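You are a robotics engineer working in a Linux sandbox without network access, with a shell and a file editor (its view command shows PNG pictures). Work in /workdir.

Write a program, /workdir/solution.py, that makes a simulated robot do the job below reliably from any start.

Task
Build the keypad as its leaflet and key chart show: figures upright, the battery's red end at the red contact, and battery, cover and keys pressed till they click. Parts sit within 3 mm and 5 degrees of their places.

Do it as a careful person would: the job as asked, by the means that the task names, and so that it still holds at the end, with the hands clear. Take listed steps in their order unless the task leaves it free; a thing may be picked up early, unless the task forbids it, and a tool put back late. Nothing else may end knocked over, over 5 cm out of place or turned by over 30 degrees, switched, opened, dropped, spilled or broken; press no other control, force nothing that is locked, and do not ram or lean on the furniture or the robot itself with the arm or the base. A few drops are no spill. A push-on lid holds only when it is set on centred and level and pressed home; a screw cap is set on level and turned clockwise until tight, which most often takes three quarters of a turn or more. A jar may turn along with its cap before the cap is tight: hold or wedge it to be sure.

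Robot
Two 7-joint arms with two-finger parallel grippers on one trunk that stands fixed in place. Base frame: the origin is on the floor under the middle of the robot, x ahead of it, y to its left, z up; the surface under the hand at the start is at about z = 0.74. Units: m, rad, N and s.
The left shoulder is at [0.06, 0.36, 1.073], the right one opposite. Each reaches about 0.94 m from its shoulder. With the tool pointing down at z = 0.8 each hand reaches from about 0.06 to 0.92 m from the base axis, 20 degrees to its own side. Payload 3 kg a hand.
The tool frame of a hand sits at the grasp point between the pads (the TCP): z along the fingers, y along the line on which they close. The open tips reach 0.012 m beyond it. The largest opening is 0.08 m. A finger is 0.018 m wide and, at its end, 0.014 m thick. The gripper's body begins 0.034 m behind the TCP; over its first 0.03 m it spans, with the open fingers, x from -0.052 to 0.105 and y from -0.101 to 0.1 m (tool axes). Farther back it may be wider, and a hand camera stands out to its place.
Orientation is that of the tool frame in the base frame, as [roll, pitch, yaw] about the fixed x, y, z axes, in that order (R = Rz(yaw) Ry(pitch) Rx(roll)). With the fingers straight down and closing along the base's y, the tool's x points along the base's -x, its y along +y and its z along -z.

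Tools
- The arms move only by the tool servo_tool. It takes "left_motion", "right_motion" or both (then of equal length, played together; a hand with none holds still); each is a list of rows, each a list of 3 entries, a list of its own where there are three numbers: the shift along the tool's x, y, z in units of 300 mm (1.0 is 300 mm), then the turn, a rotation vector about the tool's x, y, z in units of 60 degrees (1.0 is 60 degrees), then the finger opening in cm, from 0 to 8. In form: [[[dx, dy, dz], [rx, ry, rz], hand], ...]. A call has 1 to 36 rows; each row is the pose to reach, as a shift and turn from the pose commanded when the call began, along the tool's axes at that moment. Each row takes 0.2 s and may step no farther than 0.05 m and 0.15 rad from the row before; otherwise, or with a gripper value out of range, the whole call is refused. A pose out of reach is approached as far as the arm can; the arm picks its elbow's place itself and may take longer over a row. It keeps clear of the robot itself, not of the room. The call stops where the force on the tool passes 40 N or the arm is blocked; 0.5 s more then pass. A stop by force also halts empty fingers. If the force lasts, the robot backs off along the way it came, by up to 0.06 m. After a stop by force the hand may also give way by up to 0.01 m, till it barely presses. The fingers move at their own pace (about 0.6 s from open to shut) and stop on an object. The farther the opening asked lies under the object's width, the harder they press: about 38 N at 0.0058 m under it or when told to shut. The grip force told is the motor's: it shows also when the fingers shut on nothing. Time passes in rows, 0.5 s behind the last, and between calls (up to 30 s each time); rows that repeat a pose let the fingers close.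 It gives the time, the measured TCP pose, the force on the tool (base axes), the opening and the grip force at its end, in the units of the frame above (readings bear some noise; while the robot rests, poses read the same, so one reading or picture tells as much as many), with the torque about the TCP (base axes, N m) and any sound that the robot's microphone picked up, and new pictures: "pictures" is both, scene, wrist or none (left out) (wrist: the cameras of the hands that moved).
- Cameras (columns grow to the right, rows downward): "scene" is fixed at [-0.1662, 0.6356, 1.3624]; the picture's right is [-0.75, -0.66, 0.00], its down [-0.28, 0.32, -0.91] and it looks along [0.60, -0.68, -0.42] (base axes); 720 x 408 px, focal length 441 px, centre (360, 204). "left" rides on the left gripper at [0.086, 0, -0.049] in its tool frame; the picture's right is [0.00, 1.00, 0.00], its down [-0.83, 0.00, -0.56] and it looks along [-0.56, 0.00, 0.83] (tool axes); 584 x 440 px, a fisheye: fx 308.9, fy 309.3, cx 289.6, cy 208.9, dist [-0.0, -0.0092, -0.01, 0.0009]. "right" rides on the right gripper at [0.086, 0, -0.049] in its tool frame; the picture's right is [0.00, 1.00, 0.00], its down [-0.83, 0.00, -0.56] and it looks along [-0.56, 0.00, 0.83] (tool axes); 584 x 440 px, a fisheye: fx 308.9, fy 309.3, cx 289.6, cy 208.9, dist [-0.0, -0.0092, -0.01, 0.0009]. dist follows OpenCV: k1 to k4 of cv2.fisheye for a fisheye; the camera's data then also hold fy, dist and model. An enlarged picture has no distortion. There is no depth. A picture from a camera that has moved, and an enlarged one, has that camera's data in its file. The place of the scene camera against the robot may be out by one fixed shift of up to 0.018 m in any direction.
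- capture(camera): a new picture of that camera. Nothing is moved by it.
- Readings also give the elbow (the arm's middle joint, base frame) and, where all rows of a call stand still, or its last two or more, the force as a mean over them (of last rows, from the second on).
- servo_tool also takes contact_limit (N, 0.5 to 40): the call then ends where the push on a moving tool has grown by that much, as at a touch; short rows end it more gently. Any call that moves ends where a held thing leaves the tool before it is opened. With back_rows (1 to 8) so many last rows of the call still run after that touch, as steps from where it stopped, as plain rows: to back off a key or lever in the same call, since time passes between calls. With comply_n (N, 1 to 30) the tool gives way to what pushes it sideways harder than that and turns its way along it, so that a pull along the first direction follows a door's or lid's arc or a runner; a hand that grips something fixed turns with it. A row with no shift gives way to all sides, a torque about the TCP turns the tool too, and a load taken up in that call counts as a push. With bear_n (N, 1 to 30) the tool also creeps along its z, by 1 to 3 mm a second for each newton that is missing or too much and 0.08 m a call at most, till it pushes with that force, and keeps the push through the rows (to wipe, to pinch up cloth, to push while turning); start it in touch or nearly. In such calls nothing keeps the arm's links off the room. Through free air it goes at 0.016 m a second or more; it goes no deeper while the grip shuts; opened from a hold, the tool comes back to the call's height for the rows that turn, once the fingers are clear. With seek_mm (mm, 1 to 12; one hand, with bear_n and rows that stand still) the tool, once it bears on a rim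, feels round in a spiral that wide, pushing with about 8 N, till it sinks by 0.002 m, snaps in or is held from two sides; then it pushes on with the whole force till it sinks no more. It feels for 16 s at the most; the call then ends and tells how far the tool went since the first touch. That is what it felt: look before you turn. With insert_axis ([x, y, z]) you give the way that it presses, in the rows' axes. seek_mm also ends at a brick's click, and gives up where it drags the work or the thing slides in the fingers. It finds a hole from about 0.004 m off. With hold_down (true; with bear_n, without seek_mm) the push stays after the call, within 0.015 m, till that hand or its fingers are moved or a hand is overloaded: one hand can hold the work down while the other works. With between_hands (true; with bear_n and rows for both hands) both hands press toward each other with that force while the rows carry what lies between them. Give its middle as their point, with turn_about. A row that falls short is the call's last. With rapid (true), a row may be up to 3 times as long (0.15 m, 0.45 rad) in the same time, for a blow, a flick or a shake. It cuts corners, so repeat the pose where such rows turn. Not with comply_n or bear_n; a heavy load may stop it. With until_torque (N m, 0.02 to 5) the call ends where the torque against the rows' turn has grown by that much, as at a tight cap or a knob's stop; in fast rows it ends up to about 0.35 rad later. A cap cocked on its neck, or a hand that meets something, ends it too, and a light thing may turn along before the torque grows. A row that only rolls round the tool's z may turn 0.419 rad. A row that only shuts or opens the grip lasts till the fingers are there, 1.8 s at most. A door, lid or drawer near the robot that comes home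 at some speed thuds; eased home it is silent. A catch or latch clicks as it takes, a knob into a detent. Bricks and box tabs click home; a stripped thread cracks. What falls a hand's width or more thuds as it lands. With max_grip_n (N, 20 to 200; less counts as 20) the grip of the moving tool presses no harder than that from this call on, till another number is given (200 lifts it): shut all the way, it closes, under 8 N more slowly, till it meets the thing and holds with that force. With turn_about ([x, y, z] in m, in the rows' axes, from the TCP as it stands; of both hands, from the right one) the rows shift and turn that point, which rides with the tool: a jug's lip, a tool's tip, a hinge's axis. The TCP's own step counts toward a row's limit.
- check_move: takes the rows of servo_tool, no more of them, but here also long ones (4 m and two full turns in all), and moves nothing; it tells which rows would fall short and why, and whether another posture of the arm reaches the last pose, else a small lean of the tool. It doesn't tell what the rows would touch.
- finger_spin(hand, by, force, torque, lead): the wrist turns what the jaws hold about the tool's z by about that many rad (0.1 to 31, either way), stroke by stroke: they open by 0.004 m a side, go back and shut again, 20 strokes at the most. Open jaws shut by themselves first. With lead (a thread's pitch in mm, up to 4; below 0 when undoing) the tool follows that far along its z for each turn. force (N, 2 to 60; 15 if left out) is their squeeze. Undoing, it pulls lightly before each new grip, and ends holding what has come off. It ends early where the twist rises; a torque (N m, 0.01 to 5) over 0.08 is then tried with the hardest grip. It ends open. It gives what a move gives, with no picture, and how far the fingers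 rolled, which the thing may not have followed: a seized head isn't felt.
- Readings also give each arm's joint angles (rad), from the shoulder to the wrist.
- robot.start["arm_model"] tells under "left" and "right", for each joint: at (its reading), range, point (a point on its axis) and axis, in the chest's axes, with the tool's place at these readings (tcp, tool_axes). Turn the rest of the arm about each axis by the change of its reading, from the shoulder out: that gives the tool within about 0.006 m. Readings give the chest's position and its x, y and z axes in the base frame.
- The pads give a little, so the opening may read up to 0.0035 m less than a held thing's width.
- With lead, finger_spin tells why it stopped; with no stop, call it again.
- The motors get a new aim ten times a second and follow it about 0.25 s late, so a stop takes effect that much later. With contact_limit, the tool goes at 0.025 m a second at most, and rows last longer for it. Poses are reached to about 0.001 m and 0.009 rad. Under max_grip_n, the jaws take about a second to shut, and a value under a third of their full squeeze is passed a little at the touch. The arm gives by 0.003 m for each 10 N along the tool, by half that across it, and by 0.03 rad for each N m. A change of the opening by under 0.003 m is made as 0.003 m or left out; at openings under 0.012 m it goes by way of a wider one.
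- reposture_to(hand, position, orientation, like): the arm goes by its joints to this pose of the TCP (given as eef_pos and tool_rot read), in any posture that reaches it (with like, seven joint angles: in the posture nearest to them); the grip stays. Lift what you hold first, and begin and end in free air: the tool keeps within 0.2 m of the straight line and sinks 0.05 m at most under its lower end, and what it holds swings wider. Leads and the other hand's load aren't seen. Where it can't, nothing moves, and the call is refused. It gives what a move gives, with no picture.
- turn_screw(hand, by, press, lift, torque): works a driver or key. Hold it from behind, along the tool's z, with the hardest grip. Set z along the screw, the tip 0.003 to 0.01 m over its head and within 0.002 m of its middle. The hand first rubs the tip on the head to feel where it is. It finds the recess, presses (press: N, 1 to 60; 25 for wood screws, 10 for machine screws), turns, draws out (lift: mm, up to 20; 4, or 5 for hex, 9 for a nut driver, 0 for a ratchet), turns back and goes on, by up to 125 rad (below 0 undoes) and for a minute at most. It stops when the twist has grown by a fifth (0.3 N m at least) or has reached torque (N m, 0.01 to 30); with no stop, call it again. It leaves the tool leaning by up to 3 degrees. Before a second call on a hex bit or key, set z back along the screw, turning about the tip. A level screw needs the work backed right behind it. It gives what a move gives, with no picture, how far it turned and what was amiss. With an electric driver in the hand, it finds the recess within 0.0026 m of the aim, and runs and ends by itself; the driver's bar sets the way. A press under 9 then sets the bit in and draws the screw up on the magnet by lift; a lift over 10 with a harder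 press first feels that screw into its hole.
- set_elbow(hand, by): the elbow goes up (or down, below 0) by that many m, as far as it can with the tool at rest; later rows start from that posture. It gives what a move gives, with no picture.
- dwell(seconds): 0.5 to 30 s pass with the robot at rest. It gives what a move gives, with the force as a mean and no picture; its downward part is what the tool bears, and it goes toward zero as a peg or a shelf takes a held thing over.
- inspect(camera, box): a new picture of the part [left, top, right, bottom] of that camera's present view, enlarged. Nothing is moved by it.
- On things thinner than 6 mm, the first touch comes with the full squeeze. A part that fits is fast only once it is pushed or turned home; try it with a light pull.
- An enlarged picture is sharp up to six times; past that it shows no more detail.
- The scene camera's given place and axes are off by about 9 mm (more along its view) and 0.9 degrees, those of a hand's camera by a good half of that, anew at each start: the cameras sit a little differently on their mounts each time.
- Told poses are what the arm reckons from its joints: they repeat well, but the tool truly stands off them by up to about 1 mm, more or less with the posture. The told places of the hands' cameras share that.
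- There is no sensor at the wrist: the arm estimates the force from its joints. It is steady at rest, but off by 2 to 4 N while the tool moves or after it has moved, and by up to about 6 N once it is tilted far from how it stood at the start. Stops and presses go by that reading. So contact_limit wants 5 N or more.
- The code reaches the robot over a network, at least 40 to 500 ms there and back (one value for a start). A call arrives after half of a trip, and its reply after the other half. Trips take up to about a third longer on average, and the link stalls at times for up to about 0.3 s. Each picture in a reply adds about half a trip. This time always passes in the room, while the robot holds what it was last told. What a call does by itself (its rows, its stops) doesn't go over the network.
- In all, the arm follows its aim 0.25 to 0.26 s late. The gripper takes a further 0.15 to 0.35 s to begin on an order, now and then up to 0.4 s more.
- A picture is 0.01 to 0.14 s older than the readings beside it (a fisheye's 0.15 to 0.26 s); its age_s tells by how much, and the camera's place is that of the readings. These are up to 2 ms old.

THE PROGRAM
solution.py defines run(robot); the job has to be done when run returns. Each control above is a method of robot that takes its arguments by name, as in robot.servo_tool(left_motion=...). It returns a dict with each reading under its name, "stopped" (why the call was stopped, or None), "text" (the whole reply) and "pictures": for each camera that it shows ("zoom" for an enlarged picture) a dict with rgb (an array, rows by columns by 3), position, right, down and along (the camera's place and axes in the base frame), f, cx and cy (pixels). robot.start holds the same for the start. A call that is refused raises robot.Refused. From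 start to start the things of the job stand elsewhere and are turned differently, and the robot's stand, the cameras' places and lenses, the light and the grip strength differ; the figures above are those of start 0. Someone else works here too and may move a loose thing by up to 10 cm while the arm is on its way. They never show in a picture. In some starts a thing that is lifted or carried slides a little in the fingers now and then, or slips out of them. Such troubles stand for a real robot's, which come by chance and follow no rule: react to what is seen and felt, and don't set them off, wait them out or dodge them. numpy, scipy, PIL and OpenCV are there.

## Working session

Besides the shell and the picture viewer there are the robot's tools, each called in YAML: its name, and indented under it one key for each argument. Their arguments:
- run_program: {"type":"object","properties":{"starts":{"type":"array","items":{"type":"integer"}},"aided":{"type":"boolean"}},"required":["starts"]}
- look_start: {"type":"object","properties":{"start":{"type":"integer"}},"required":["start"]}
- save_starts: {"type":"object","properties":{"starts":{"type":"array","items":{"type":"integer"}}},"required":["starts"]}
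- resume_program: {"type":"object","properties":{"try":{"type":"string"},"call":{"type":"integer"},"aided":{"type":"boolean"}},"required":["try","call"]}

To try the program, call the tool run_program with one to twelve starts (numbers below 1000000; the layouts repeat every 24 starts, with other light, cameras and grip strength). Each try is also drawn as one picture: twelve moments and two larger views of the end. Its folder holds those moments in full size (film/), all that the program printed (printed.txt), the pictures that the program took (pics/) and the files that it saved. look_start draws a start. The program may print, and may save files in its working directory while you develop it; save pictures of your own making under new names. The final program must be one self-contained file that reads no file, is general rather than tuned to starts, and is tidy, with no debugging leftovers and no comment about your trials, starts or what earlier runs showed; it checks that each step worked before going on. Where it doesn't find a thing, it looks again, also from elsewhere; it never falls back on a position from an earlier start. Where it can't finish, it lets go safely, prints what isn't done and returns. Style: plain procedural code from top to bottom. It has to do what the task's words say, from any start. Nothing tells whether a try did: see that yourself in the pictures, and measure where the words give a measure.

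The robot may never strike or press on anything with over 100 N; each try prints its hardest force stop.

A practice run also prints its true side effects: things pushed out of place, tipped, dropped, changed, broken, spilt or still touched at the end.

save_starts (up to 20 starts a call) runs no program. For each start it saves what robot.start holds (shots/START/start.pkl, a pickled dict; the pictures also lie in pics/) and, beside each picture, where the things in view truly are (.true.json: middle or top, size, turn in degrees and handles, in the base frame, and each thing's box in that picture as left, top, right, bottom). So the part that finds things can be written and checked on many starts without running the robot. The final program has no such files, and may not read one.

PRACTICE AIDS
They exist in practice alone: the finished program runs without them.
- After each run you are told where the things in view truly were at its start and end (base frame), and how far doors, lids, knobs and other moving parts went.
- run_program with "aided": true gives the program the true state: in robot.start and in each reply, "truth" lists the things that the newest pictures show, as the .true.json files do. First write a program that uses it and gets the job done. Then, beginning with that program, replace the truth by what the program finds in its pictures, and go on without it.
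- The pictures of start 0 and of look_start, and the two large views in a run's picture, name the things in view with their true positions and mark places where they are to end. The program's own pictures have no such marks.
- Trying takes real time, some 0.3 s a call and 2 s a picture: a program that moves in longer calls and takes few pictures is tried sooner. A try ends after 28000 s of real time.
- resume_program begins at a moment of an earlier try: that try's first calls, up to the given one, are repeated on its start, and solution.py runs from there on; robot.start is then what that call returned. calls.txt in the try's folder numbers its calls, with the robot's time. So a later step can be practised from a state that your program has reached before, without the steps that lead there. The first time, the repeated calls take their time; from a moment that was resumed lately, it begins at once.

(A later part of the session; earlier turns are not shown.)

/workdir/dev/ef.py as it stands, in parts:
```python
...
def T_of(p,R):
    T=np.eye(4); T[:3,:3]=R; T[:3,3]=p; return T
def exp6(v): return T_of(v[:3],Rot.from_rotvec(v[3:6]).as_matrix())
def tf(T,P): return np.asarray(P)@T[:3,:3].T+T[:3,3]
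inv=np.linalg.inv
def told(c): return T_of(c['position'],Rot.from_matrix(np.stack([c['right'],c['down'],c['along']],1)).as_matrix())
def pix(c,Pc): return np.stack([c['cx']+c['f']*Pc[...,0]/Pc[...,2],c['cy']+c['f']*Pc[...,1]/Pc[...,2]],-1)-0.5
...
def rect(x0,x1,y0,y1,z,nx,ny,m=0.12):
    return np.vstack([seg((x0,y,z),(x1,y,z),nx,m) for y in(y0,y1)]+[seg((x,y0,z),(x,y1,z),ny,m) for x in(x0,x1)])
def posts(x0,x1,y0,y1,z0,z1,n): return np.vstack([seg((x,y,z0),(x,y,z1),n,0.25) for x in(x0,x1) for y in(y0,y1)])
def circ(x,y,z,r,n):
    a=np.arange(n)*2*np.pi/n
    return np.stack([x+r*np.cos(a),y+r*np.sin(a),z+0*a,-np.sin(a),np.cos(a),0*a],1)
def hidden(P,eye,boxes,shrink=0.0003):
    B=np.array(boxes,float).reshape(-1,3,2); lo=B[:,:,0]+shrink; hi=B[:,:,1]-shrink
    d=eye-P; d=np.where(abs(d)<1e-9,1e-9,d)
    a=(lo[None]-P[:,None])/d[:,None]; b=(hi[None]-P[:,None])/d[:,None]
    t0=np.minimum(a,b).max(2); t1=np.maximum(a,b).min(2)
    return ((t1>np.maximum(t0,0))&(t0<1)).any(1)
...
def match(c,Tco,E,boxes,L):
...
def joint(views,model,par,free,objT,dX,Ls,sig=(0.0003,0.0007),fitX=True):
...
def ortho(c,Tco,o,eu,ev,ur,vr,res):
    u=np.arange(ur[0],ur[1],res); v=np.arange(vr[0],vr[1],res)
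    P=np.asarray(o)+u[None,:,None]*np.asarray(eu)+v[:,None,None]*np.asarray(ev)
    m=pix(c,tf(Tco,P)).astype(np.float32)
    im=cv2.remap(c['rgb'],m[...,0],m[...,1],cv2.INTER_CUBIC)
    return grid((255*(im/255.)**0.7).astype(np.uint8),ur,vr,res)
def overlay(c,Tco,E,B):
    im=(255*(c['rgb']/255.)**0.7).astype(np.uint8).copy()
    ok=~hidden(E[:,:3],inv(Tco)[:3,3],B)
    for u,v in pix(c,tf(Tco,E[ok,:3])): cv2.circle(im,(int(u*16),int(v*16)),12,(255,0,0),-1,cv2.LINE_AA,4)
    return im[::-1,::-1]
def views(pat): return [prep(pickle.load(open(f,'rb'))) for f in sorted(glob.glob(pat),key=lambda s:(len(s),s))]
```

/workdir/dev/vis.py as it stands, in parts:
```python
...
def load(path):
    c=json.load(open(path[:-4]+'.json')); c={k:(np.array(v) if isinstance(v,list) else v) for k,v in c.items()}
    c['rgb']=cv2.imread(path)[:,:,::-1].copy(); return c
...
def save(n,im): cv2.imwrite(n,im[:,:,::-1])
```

View /workdir/dev/m.png

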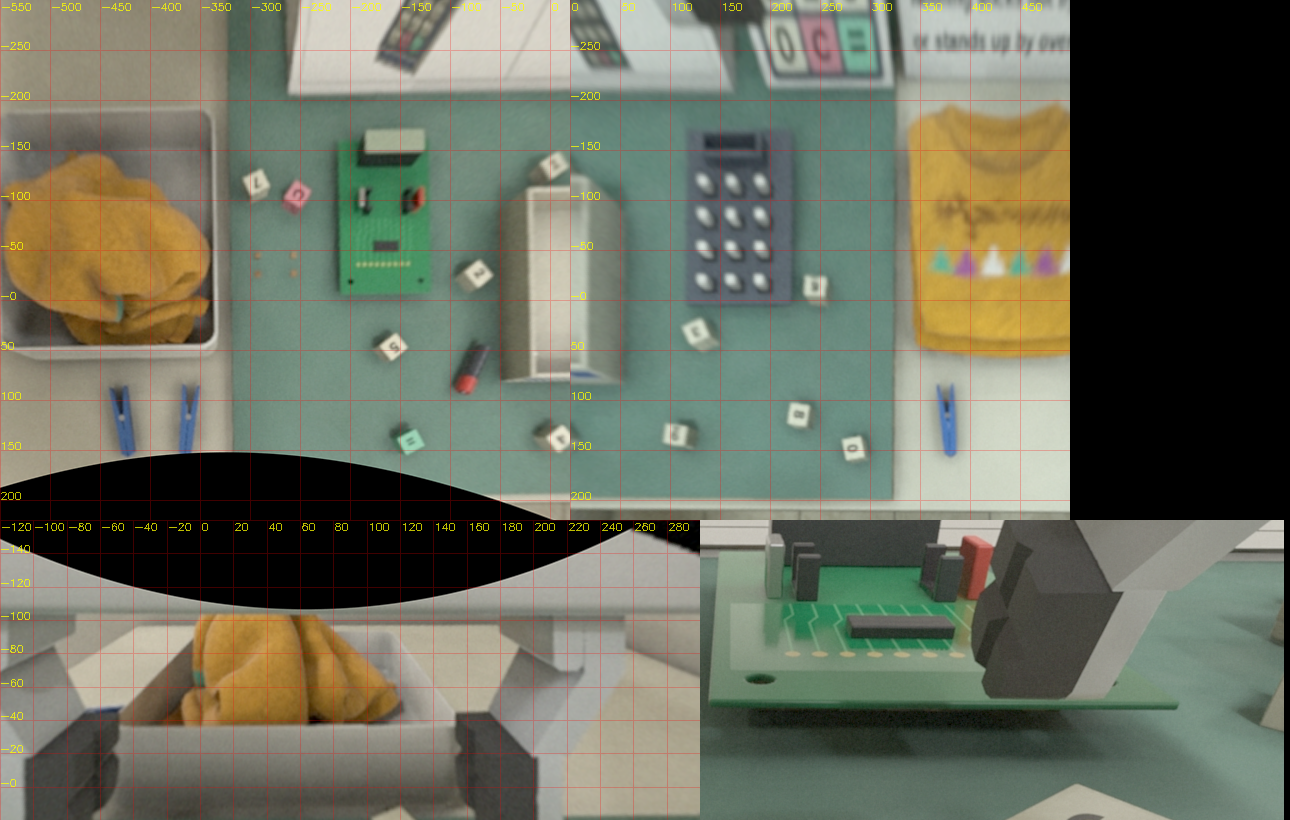

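View /workdir/dev/m2.png

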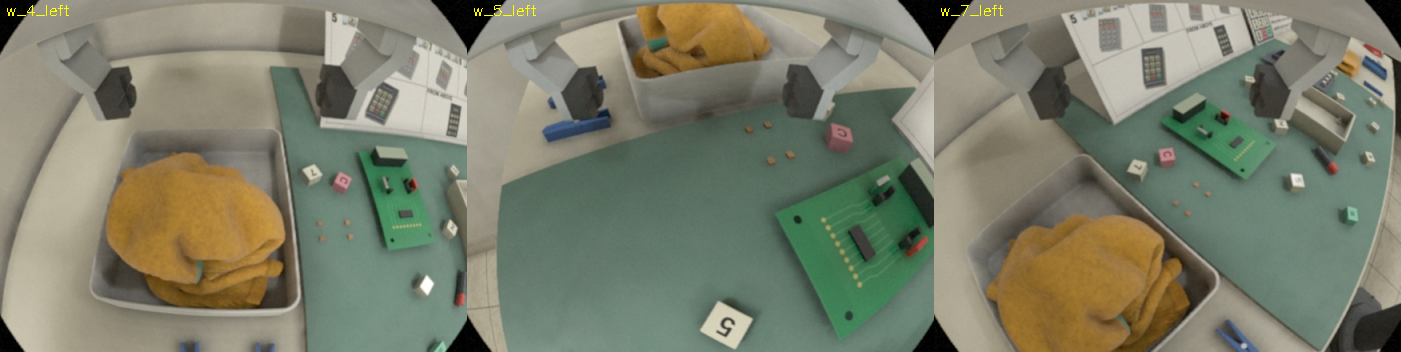

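```bash
cd /workdir/dev; cat > t.py <<'E'
from ef import *
np.set_printoptions(suppress=True,linewidth=150)
for f in sorted(glob.glob('../runs/006_start0/v_*.pkl'))[::2]+sorted(glob.glob('../runs/007_start0/[kb]_*.pkl')):
    c=pickle.load(open(f,'rb')); h=c['hand']; out=[]
    for r in(c['reading'],c['before']):
        if h+'_eef_pos' not in r: continue
        T=T_of(r[h+'_eef_pos'],Rot.from_euler('xyz',r[h+'_tool_rot']).as_matrix())
        X=inv(T)@told(c); out+=[(X[:3,3]*1000).round(2),X[:3,2].round(4),X[:3,0].round(4)]
    print(f[-14:],h,*out)
print(c['reading'].keys())
E
python3 t.py
```

```text
/v_board_0.pkl left [ 85.4   -0.17 -49.4 ] [-0.5631  0.0001  0.8264] [0.0019 1.     0.0012]
/v_board_2.pkl left [ 85.34   0.61 -49.47] [-0.5648 -0.0008  0.8252] [0.0004 1.     0.0012]
/v_board_4.pkl left [ 85.68  -0.69 -49.71] [-0.5602 -0.0017  0.8284] [0.0005 1.     0.0024]
/v_board_6.pkl left [ 85.29   0.03 -49.25] [-0.5634 -0.0008  0.8262] [0.002  1.     0.0023]
/v_case_11.pkl left [ 85.57  -0.52 -49.66] [-0.5612 -0.0004  0.8277] [0.0013 1.     0.0013]
/v_case_13.pkl left [ 85.19  -0.29 -49.2 ] [-0.5627 -0.0005  0.8266] [0.0011 1.     0.0013]
0/v_case_8.pkl left [ 85.4   -0.18 -49.53] [-0.563  -0.001   0.8264] [0.0015 1.     0.0022]
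v_cover_14.pkl right [ 86.    -0.54 -49.8 ] [-0.5635 -0.0019  0.8261] [0.0003 1.     0.0025]
v_cover_16.pkl right [ 85.37  -0.92 -49.83] [-0.5649  0.0013  0.8252] [0.0024 1.     0.0001]
v_cover_18.pkl right [ 86.56  -0.24 -49.69] [-0.5625  0.0001  0.8268] [0.0021 1.     0.0013]
v_cover_20.pkl right [ 85.87  -0.49 -50.15] [-0.5632 -0.001   0.8263] [0.002  1.     0.0026]
start0/b_0.pkl left [ 85.     0.23 -49.8 ] [-0.5633 -0.002   0.8262] [0.0004 1.     0.0027]
start0/b_1.pkl left [ 86.5    0.67 -49.4 ] [-0.5642  0.0018  0.8256] [ 0.0012  1.     -0.0014]
start0/b_2.pkl left [ 86.2   0.9 -49.2] [-0.5638  0.0017  0.8259] [ 0.0008  1.     -0.0015]
start0/b_3.pkl left [ 86.3   0.9 -49.2] [-0.5638  0.0017  0.8259] [ 0.0008  1.     -0.0015]
start0/k_0.pkl right [ 85.73   0.34 -49.9 ] [-0.5637  0.0019  0.826 ] [ 0.0002  1.     -0.0022]
start0/k_1.pkl right [ 85.72  -0.63 -50.2 ] [-0.5635 -0.0003  0.8261] [0.0003 1.     0.0006]
start0/k_2.pkl right [ 86.15  -0.65 -50.08] [-0.5639 -0.0015  0.8259] [0.0015 1.     0.0028]
start0/k_3.pkl right [ 85.43   0.03 -49.74] [-0.5639  0.0005  0.8258] [ 0.0005  1.     -0.0003]
start0/k_4.pkl right [ 85.66  -0.66 -50.2 ] [-0.5636 -0.0003  0.826 ] [0.0012 1.     0.0012]
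start0/k_5.pkl right [ 85.62  -0.62 -50.04] [-0.564   0.0001  0.8257] [0.0016 1.     0.001 ]
start0/k_6.pkl left [ 85.78   0.59 -49.51] [-0.5633  0.0027  0.8262] [ 0.0001  1.     -0.0032]
start0/k_7.pkl left [ 85.84   0.59 -49.43] [-0.5633  0.0028  0.8262] [ 0.0002  1.     -0.0033]
dict_keys(['stopped', 'text', '5.60 times; it has an f, cx and cy of its own', 'truth'])
```

```bash
cd /workdir/dev; cat > t.py <<'E'
import ef
from ef import *
np.set_printoptions(suppress=True,linewidth=150)
def case(p):
    t=0.036;hx=0.0859;hy=0.0519;w=0.0039
    E=[rect(-hx,hx,-hy,hy,t,24,16,0.05),rect(-hx+w,hx-w,-hy+w,hy-w,t,24,16,0.05),rect(-hx+w,hx-w,-hy+w,hy-w,0.00745,12,8,0.05)]
    E+=[circ(-0.062,s*0.034,0.0115,0.006,12) for s in(-1,1)]+[circ(0.064,s*0.037,0.0115,0.006,12) for s in(-1,1)]
    B=[[-hx,hx,s*(hy-w/2)-w/2,s*(hy-w/2)+w/2,0,t] for s in(-1,1)]+[[s*(hx-w/2)-w/2,s*(hx-w/2)+w/2,-hy,hy,0,t] for s in(-1,1)]
    return np.vstack(E),B
V=views('../runs/006_start0/v_case*.pkl'); X=pickle.load(open('XL.pkl','rb'))
joint(V,case,{},[],T_of([0.74,0.055,0.749],np.eye(3)),X,[10,6,4,3,3,2],sig=(0.0003,0.002))
XN=T_of([0.086,0,-0.0495],Rot.from_matrix(np.stack([[0,1,0],[-0.8263,0,-0.5632],[-0.5632,0,0.8263]],1)).as_matrix())
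def told2(c):
    r=c['before'];h=c['hand']
    return T_of(r[h+'_eef_pos'],Rot.from_euler('xyz',r[h+'_tool_rot']).as_matrix())@XN
ef.told=told2
joint(V,case,{},[],T_of([0.74,0.055,0.749],np.eye(3)),X,[10,6,4,3,3,2],sig=(0.0003,0.002))
E
python3 t.py
```

```text
rms px [0.17, 0.2, 0.18, 0.11, 0.2, 0.25, 0.23] [223, 230, 233, 223, 225, 208, 236]
X [-5.11  4.62  1.32] [ 0.359  0.044 -0.323] obj [740.86  55.07 748.11] [-0.062  0.004  0.207]
[[-0.03  0.09  0.    0.    0.04  0.02]
 [ 0.03 -0.02 -0.09 -0.02 -0.02  0.  ]
 [-0.09 -0.08  0.16 -0.07  0.   -0.01]
 [ 0.03 -0.02  0.26  0.   -0.01 -0.  ]
 [-0.06 -0.01 -0.24 -0.03 -0.02  0.01]
 [-0.05  0.17 -0.04 -0.02  0.01 -0.02]
 [ 0.16 -0.14 -0.05  0.11 -0.01 -0.  ]]
{}
rms px [0.17, 0.19, 0.18, 0.11, 0.2, 0.26, 0.23] [223, 231, 233, 224, 225, 208, 238]
X [-5.06  4.66  1.14] [ 0.383  0.085 -0.354] obj [739.93  55.21 748.21] [0.039 0.05  0.185]
[[ 0.03  0.22 -0.22  0.03  0.07  0.03]
 [-0.   -0.11 -0.09 -0.02  0.02 -0.01]
 [-0.13 -0.06  0.14 -0.08  0.02 -0.02]
 [ 0.11  0.01  0.05  0.04 -0.01 -0.01]
 [ 0.02  0.04 -0.11 -0.   -0.01  0.01]
 [-0.04 -0.1   0.08 -0.05 -0.03 -0.02]
 [ 0.02  0.    0.15  0.1  -0.03  0.02]]
{}
```

```bash
cd /workdir/dev; cat >> ef.py <<'E'
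XN=T_of([0.086,0,-0.0495],Rot.from_matrix(np.stack([[0,1,0],[-0.8263,0,-0.5632],[-0.5632,0,0.8263]],1)).as_matrix())
def tool(c):
    r=c['before'];h=c['hand']
    return T_of(r[h+'_eef_pos'],Rot.from_euler('xyz',r[h+'_tool_rot']).as_matrix())
def told(c): return tool(c)@XN
mm=lambda **k:{a:b/1000 for a,b in k.items()}
np.set_printoptions(suppress=True,linewidth=150)
E
cat > t.py <<'E'
from ef import *
def cover(p):
    g=type('o',(),p); E=[rect(-0.0858,0.0858,-0.0518,0.0518,g.zt,24,16,0.04)]; B=[[-0.086,0.086,-0.052,0.052,g.zt-0.003,g.zt]]
    for i in range(4):
        for j in(-1,0,1):
            x,y=g.x0-i*g.px,j*g.py
            E+=[rect(x-g.s,x+g.s,y-g.s,y+g.s,g.zs,2,2,0.35),posts(x-g.s2,x+g.s2,y-g.s2,y+g.s2,g.zb+0.001,g.zs-0.001,2),rect(x-g.b,x+g.b,y-g.b,y+g.b,g.zb,2,2,0.25)]
            B+=[[x-g.s,x+g.s,y-g.s,y+g.s,g.zt,g.zs],[x-g.b,x+g.b,y-g.b,y+g.b,g.zt,g.zb]]
    return np.vstack(E),B
V=views('../runs/006_start0/v_cover*.pkl'); X=pickle.load(open('XR.pkl','rb'))
par=mm(zt=9.2,x0=24,px=31,py=27,s=4.05,s2=3.9,zb=10.1,zs=20.2,b=7.15)
p,X,O,Ts=joint(V,cover,par,[],T_of([0.815,-0.115,0.749],np.eye(3)),X,[8,6,4,3,3,2],sig=(0.0003,0.002))
pickle.dump(X,open('XR.pkl','wb'))
ims=[]
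for n in('0.015','0.04'):
    c=views(f'../runs/006_start0/f_{n}.pkl')[0]; o=c['before']['right_opening']; print(o)
    T=inv(XN@X)
    ims+=[ortho(c,T,[0.009,s*o/2,0],[0,s,0],[0,0,1],(-0.005,0.025),(-0.02,0.017),0.00007) for s in(-1,1)]
save('m.png',np.hstack(ims))
E
python3 t.py
```

```text
rms px [0.39, 0.22, 0.28, 0.24, 0.2, 0.34, 0.33] [331, 325, 330, 322, 325, 309, 323]
X [ 4.99 -5.99  1.55] [-0.825 -0.219 -0.06 ] obj [ 814.93 -114.95  747.13] [ 0.02  -0.018 -0.145]
[[ 0.18  0.06 -0.07  0.03 -0.03  0.06]
 [-0.07  0.03  0.1   0.05  0.01 -0.02]
 [ 0.04  0.12 -0.19 -0.04 -0.1  -0.03]
 [-0.2  -0.05  0.13  0.03  0.01  0.01]
 [ 0.02 -0.26  0.05 -0.02 -0.04 -0.03]
 [-0.16 -0.11  0.31 -0.08  0.1   0.02]
 [ 0.19  0.2  -0.32  0.04  0.04 -0.01]]
{}
0.0151
0.04
```

View /workdir/dev/m.png

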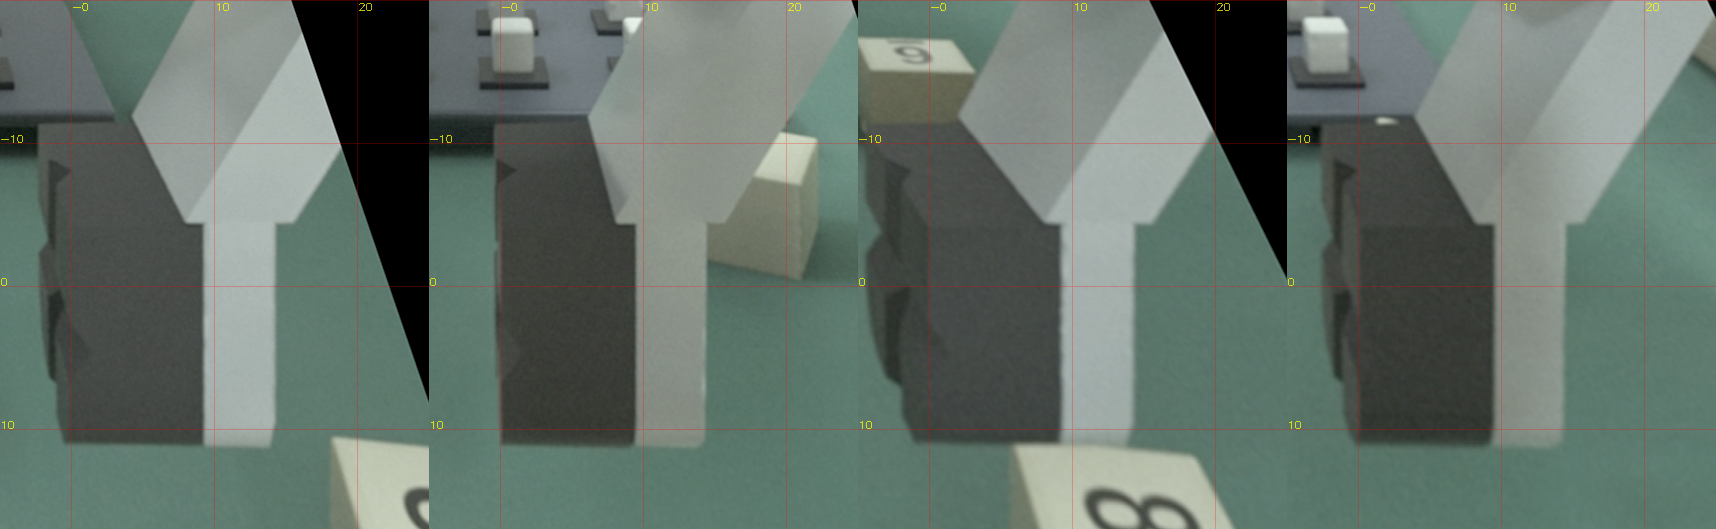

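```bash
cd /workdir/dev; cat > ef2.py <<'E'
from ef import *
def box_edges(box, r, step, crease=False, skip=''):
    """rows: point(3) tangent(3) n1(3) n2(3) radius crease ; box = x0,x1,y0,y1,z0,z1"""
    B=np.array(box,float).reshape(3,2)+[r,-r]; I=np.eye(3); rows=[]
    for a in range(3):
        b,c=(a+1)%3,(a+2)%3
        L=B[a,1]-B[a,0]; n=max(1,int(round(L/step)))
        for i in(0,1):
            for j in(0,1):
                n1,n2=I[b]*(2*i-1),I[c]*(2*j-1)
                kind='v' if a==2 else 't' if (n1+n2)[2]>0 else 'b'
                if kind in skip: continue
                for s in (np.arange(n)+0.5)/n:
                    p=np.zeros(3); p[a]=B[a,0]+(0.1+0.8*s)*L; p[b]=B[b,i]; p[c]=B[c,j]
                    rows.append(np.r_[p,I[a],n1,n2,r,crease and kind=='t'])
    return np.array(rows)
def painted(E,n=(0,0,1)):
    return np.hstack([E,np.tile(np.r_[n,n,0,1],(len(E),1))])
def seen(E,eye):
    v=eye-E[:,:3]; v/=np.linalg.norm(v,axis=1,keepdims=True)
    a=(v*E[:,6:9]).sum(1); b=(v*E[:,9:12]).sum(1)
    sil=a*b<0; cre=(np.minimum(a,b)>0.15)&(E[:,13]>0)
    m=np.where(sil[:,None],abs(b)[:,None]*E[:,6:9]+abs(a)[:,None]*E[:,9:12],E[:,6:9]+E[:,9:12])
    m/=np.linalg.norm(m,axis=1,keepdims=True)+1e-12
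    return np.hstack([E[:,:3]+E[:,12:13]*m,E[:,3:6]]),sil|cre
FING=[[-0.009,0.009,-0.055,-0.04,-0.005,0.012],[-0.009,0.009,0.04,0.055,-0.005,0.012],[-0.011,0.011,-0.067,-0.048,-0.035,-0.004],[-0.011,0.011,0.048,0.067,-0.035,-0.004],[-0.02,0.02,-0.1,0.1,-0.1,-0.033]]
def joint2(groups,model,par,free,dX,Ls,sig=(0.0003,0.0012),fitX=True,tilt=0.002):
    """groups: list of (views,objT)"""
    par=dict(par); V=[(g,c) for g,(vs,_) in enumerate(groups) for c in vs]; N=len(V); G=len(groups); k0=6+6*G
    x=np.r_[np.zeros(k0+6*N),[par[k] for k in free]]
    def un(x):
        p=dict(par); p.update(zip(free,x[k0+6*N:]))
        X=dX@exp6(x[:6]); O=[T@exp6(x[6+6*g:12+6*g]) for g,(_,T) in enumerate(groups)]
        return p,X,O,[inv(told(c)@X)@O[g]@exp6(x[k0+6*i:k0+6+6*i]) for i,(g,c) in enumerate(V)]
    cache={}
    def mod(p):
        k=tuple(p.values())
        if k not in cache: cache[k]=model(p)
        return cache[k]
    for L in Ls:
        p,X,O,Ts=un(x); E,B=mod(p); M=[]
        for (g,c),T in zip(V,Ts):
            S,vis=seen(E,inv(T)[:3,3]); ok,q,n,b=match(c,T,S,B,L)
            H=XN@X; ok&=vis&~hidden(tf(H@T,S[:,:3]),H[:3,3],FING); M.append((ok,q,n,np.minimum(b/0.04,1)))
        def res(x,split=False):
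            p,X,O,Ts=un(x); E,B=mod(p)
            r=[((pix(c,tf(T,seen(E[ok],inv(T)[:3,3])[0][:,:3]))-q[ok])*n[ok]).sum(1) for (g,c),T,(ok,q,n,b) in zip(V,Ts,M)]
            if split: return r
            w=np.concatenate([m[3][m[0]] for m in M])
            r=np.concatenate(r); s=max(0.4,L/8); r=np.sign(r)*np.sqrt(np.log1p((r/s)**2))*w
            pr=x[k0:k0+6*N].reshape(N,6)/np.repeat(sig,3)
            return np.r_[r,pr.ravel(),x[:3]/(0.01 if fitX else 1e-6),x[3:6]/(0.02 if fitX else 1e-6),np.concatenate([o[2,:2] for o in O])/tilt]
        x=least_squares(res,x,x_scale=1e-3,max_nfev=6).x
    p,X,O,Ts=un(x); r=res(x,True)
    print('med px',[round(float(np.median(abs(a))),2) for a in r],[len(a) for a in r])
    print('X',(X[:3,3]*1000).round(2),np.degrees(Rot.from_matrix(X[:3,:3]).as_rotvec()).round(3),[((o[:3,3]*1000).round(2),np.degrees(Rot.from_matrix(o[:3,:3]).as_rotvec()).round(2)) for o in O])
    print('view dev',(x[k0:k0+6*N].reshape(N,6)*[1e3,1e3,1e3,57.3,57.3,57.3]).std(0).round(2))
    print({k:round(float(p[k])*1000,2) for k in free})
    return p,X,O,Ts
def overlay2(c,T,E,B):
    S,vis=seen(E,inv(T)[:3,3]); return overlay(c,T,S[vis],B)
def shrunk(b,r): return list(np.array(b,float)+np.tile([r,-r],3)*0.45)
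E
sed -i 's/n=max(1,int(round(L\/step)))/n=step[a]/' ef2.py
cat > t.py <<'E'
from ef2 import *
def cover(p):
    g=type('o',(),p); b=[-g.hx,g.hx,-g.hy,g.hy,g.z0,g.zt]; E=[box_edges(b,0.0008,(24,16,1),skip='v')]; B=[shrunk(b,0.0008)]
    for i in range(4):
        for j in(-1,0,1):
            x,y=g.x0-i*g.px,j*g.py
            b=[x-g.s,x+g.s,y-g.s,y+g.s,g.zb,g.zs]; E+=[box_edges(b,g.r,(2,2,2))]; B+=[shrunk(b,g.r)]
            b=[x-g.b,x+g.b,y-g.b,y+g.b,g.zt,g.zb]; E+=[box_edges(b,0.0002,(2,2,1),skip='v')]; B+=[b]
    b=[g.w0,g.w1,-g.wy,g.wy,g.zt,g.wz]; E+=[box_edges(b,0.001,(3,8,2))]; B+=[shrunk(b,0.001)]
    return np.vstack(E),B
X=pickle.load(open('XR.pkl','rb'))
G=[(views('../runs/006_start0/v_cover*.pkl'),T_of([0.815,-0.115,0.7475],np.eye(3))),(views('../runs/007_start0/c_[012].pkl'),T_of([0.815,-0.115,0.7475],np.eye(3)))]
par=mm(hx=86,hy=52,z0=6,zt=9,x0=24,px=31,py=27,s=4.05,r=0.9,zb=10.5,zs=20.5,b=7,w0=46,w1=70,wy=29,wz=22)
p,X,O,Ts=joint2(G,cover,par,[k for k in par if k not in('zt',)],X,[12,8,5,3,3,2])
pickle.dump(X,open('XR.pkl','wb'))
ims=[overlay2(G[0][0][1],Ts[1],*cover(p)),overlay2(G[1][0][1],Ts[8],*cover(p))]
def key(p):
    g=type('o',(),p); b=[-g.hx,g.hx,-g.hy,g.hy,0,g.z]
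    return box_edges(b,g.r,(8,8,6),crease=True),[shrunk(b,g.r)]
V=views('../runs/007_start0/k_[0-4].pkl'); par=mm(hx=9,hy=10,z=15,r=0.4)
p,X,O,Ts=joint2([(V,T_of([0.62,-0.178,0.749],Rot.from_euler('z',261,degrees=True).as_matrix()))],key,par,list(par),X,[40,30,20,10,6,4,3],fitX=False)
ims+=[overlay2(V[3],Ts[3],*key(p))]
save('m.png',np.hstack(ims))
E
time python3 t.py
```

```text
med px [0.17, 0.2, 0.21, 0.24, 0.2, 0.24, 0.18, 0.23, 0.34, 0.32] [335, 329, 331, 322, 321, 308, 329, 247, 117, 88]
X [ 4.76 -5.59  0.25] [-0.916 -0.147 -0.188] [(array([ 814.92, -114.95,  749.06]), array([-0.  , -0.08,  0.03])), (array([ 814.85, -115.04,  749.05]), array([-0.07, -0.17,  0.  ]))]
view dev [0.15 0.08 0.15 0.03 0.03 0.03]
{'hx': 85.69, 'hy': 51.88, 'z0': 6.58, 'x0': 24.06, 'px': 31.06, 'py': 27.07, 's': 4.15, 'r': 1.24, 'zb': 10.56, 'zs': 20.09, 'b': 7.06, 'w0': 45.95, 'w1': 66.29, 'wy': 28.94, 'wz': 21.61}
med px [0.21, 0.23, 0.18, 0.11, 0.22] [52, 52, 44, 60, 52]
X [ 4.76 -5.59  0.25] [-0.916 -0.147 -0.188] [(array([ 619.79, -177.82,  749.14]), array([  0.11,  -0.21, -99.01]))]
view dev [0.12 0.17 0.11 0.07 0.03 0.03]
{'hx': 9.05, 'hy': 10.04, 'z': 14.67, 'r': 0.2}
real	0m12.465s
user	0m17.318s
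sys	0m0.261s
```

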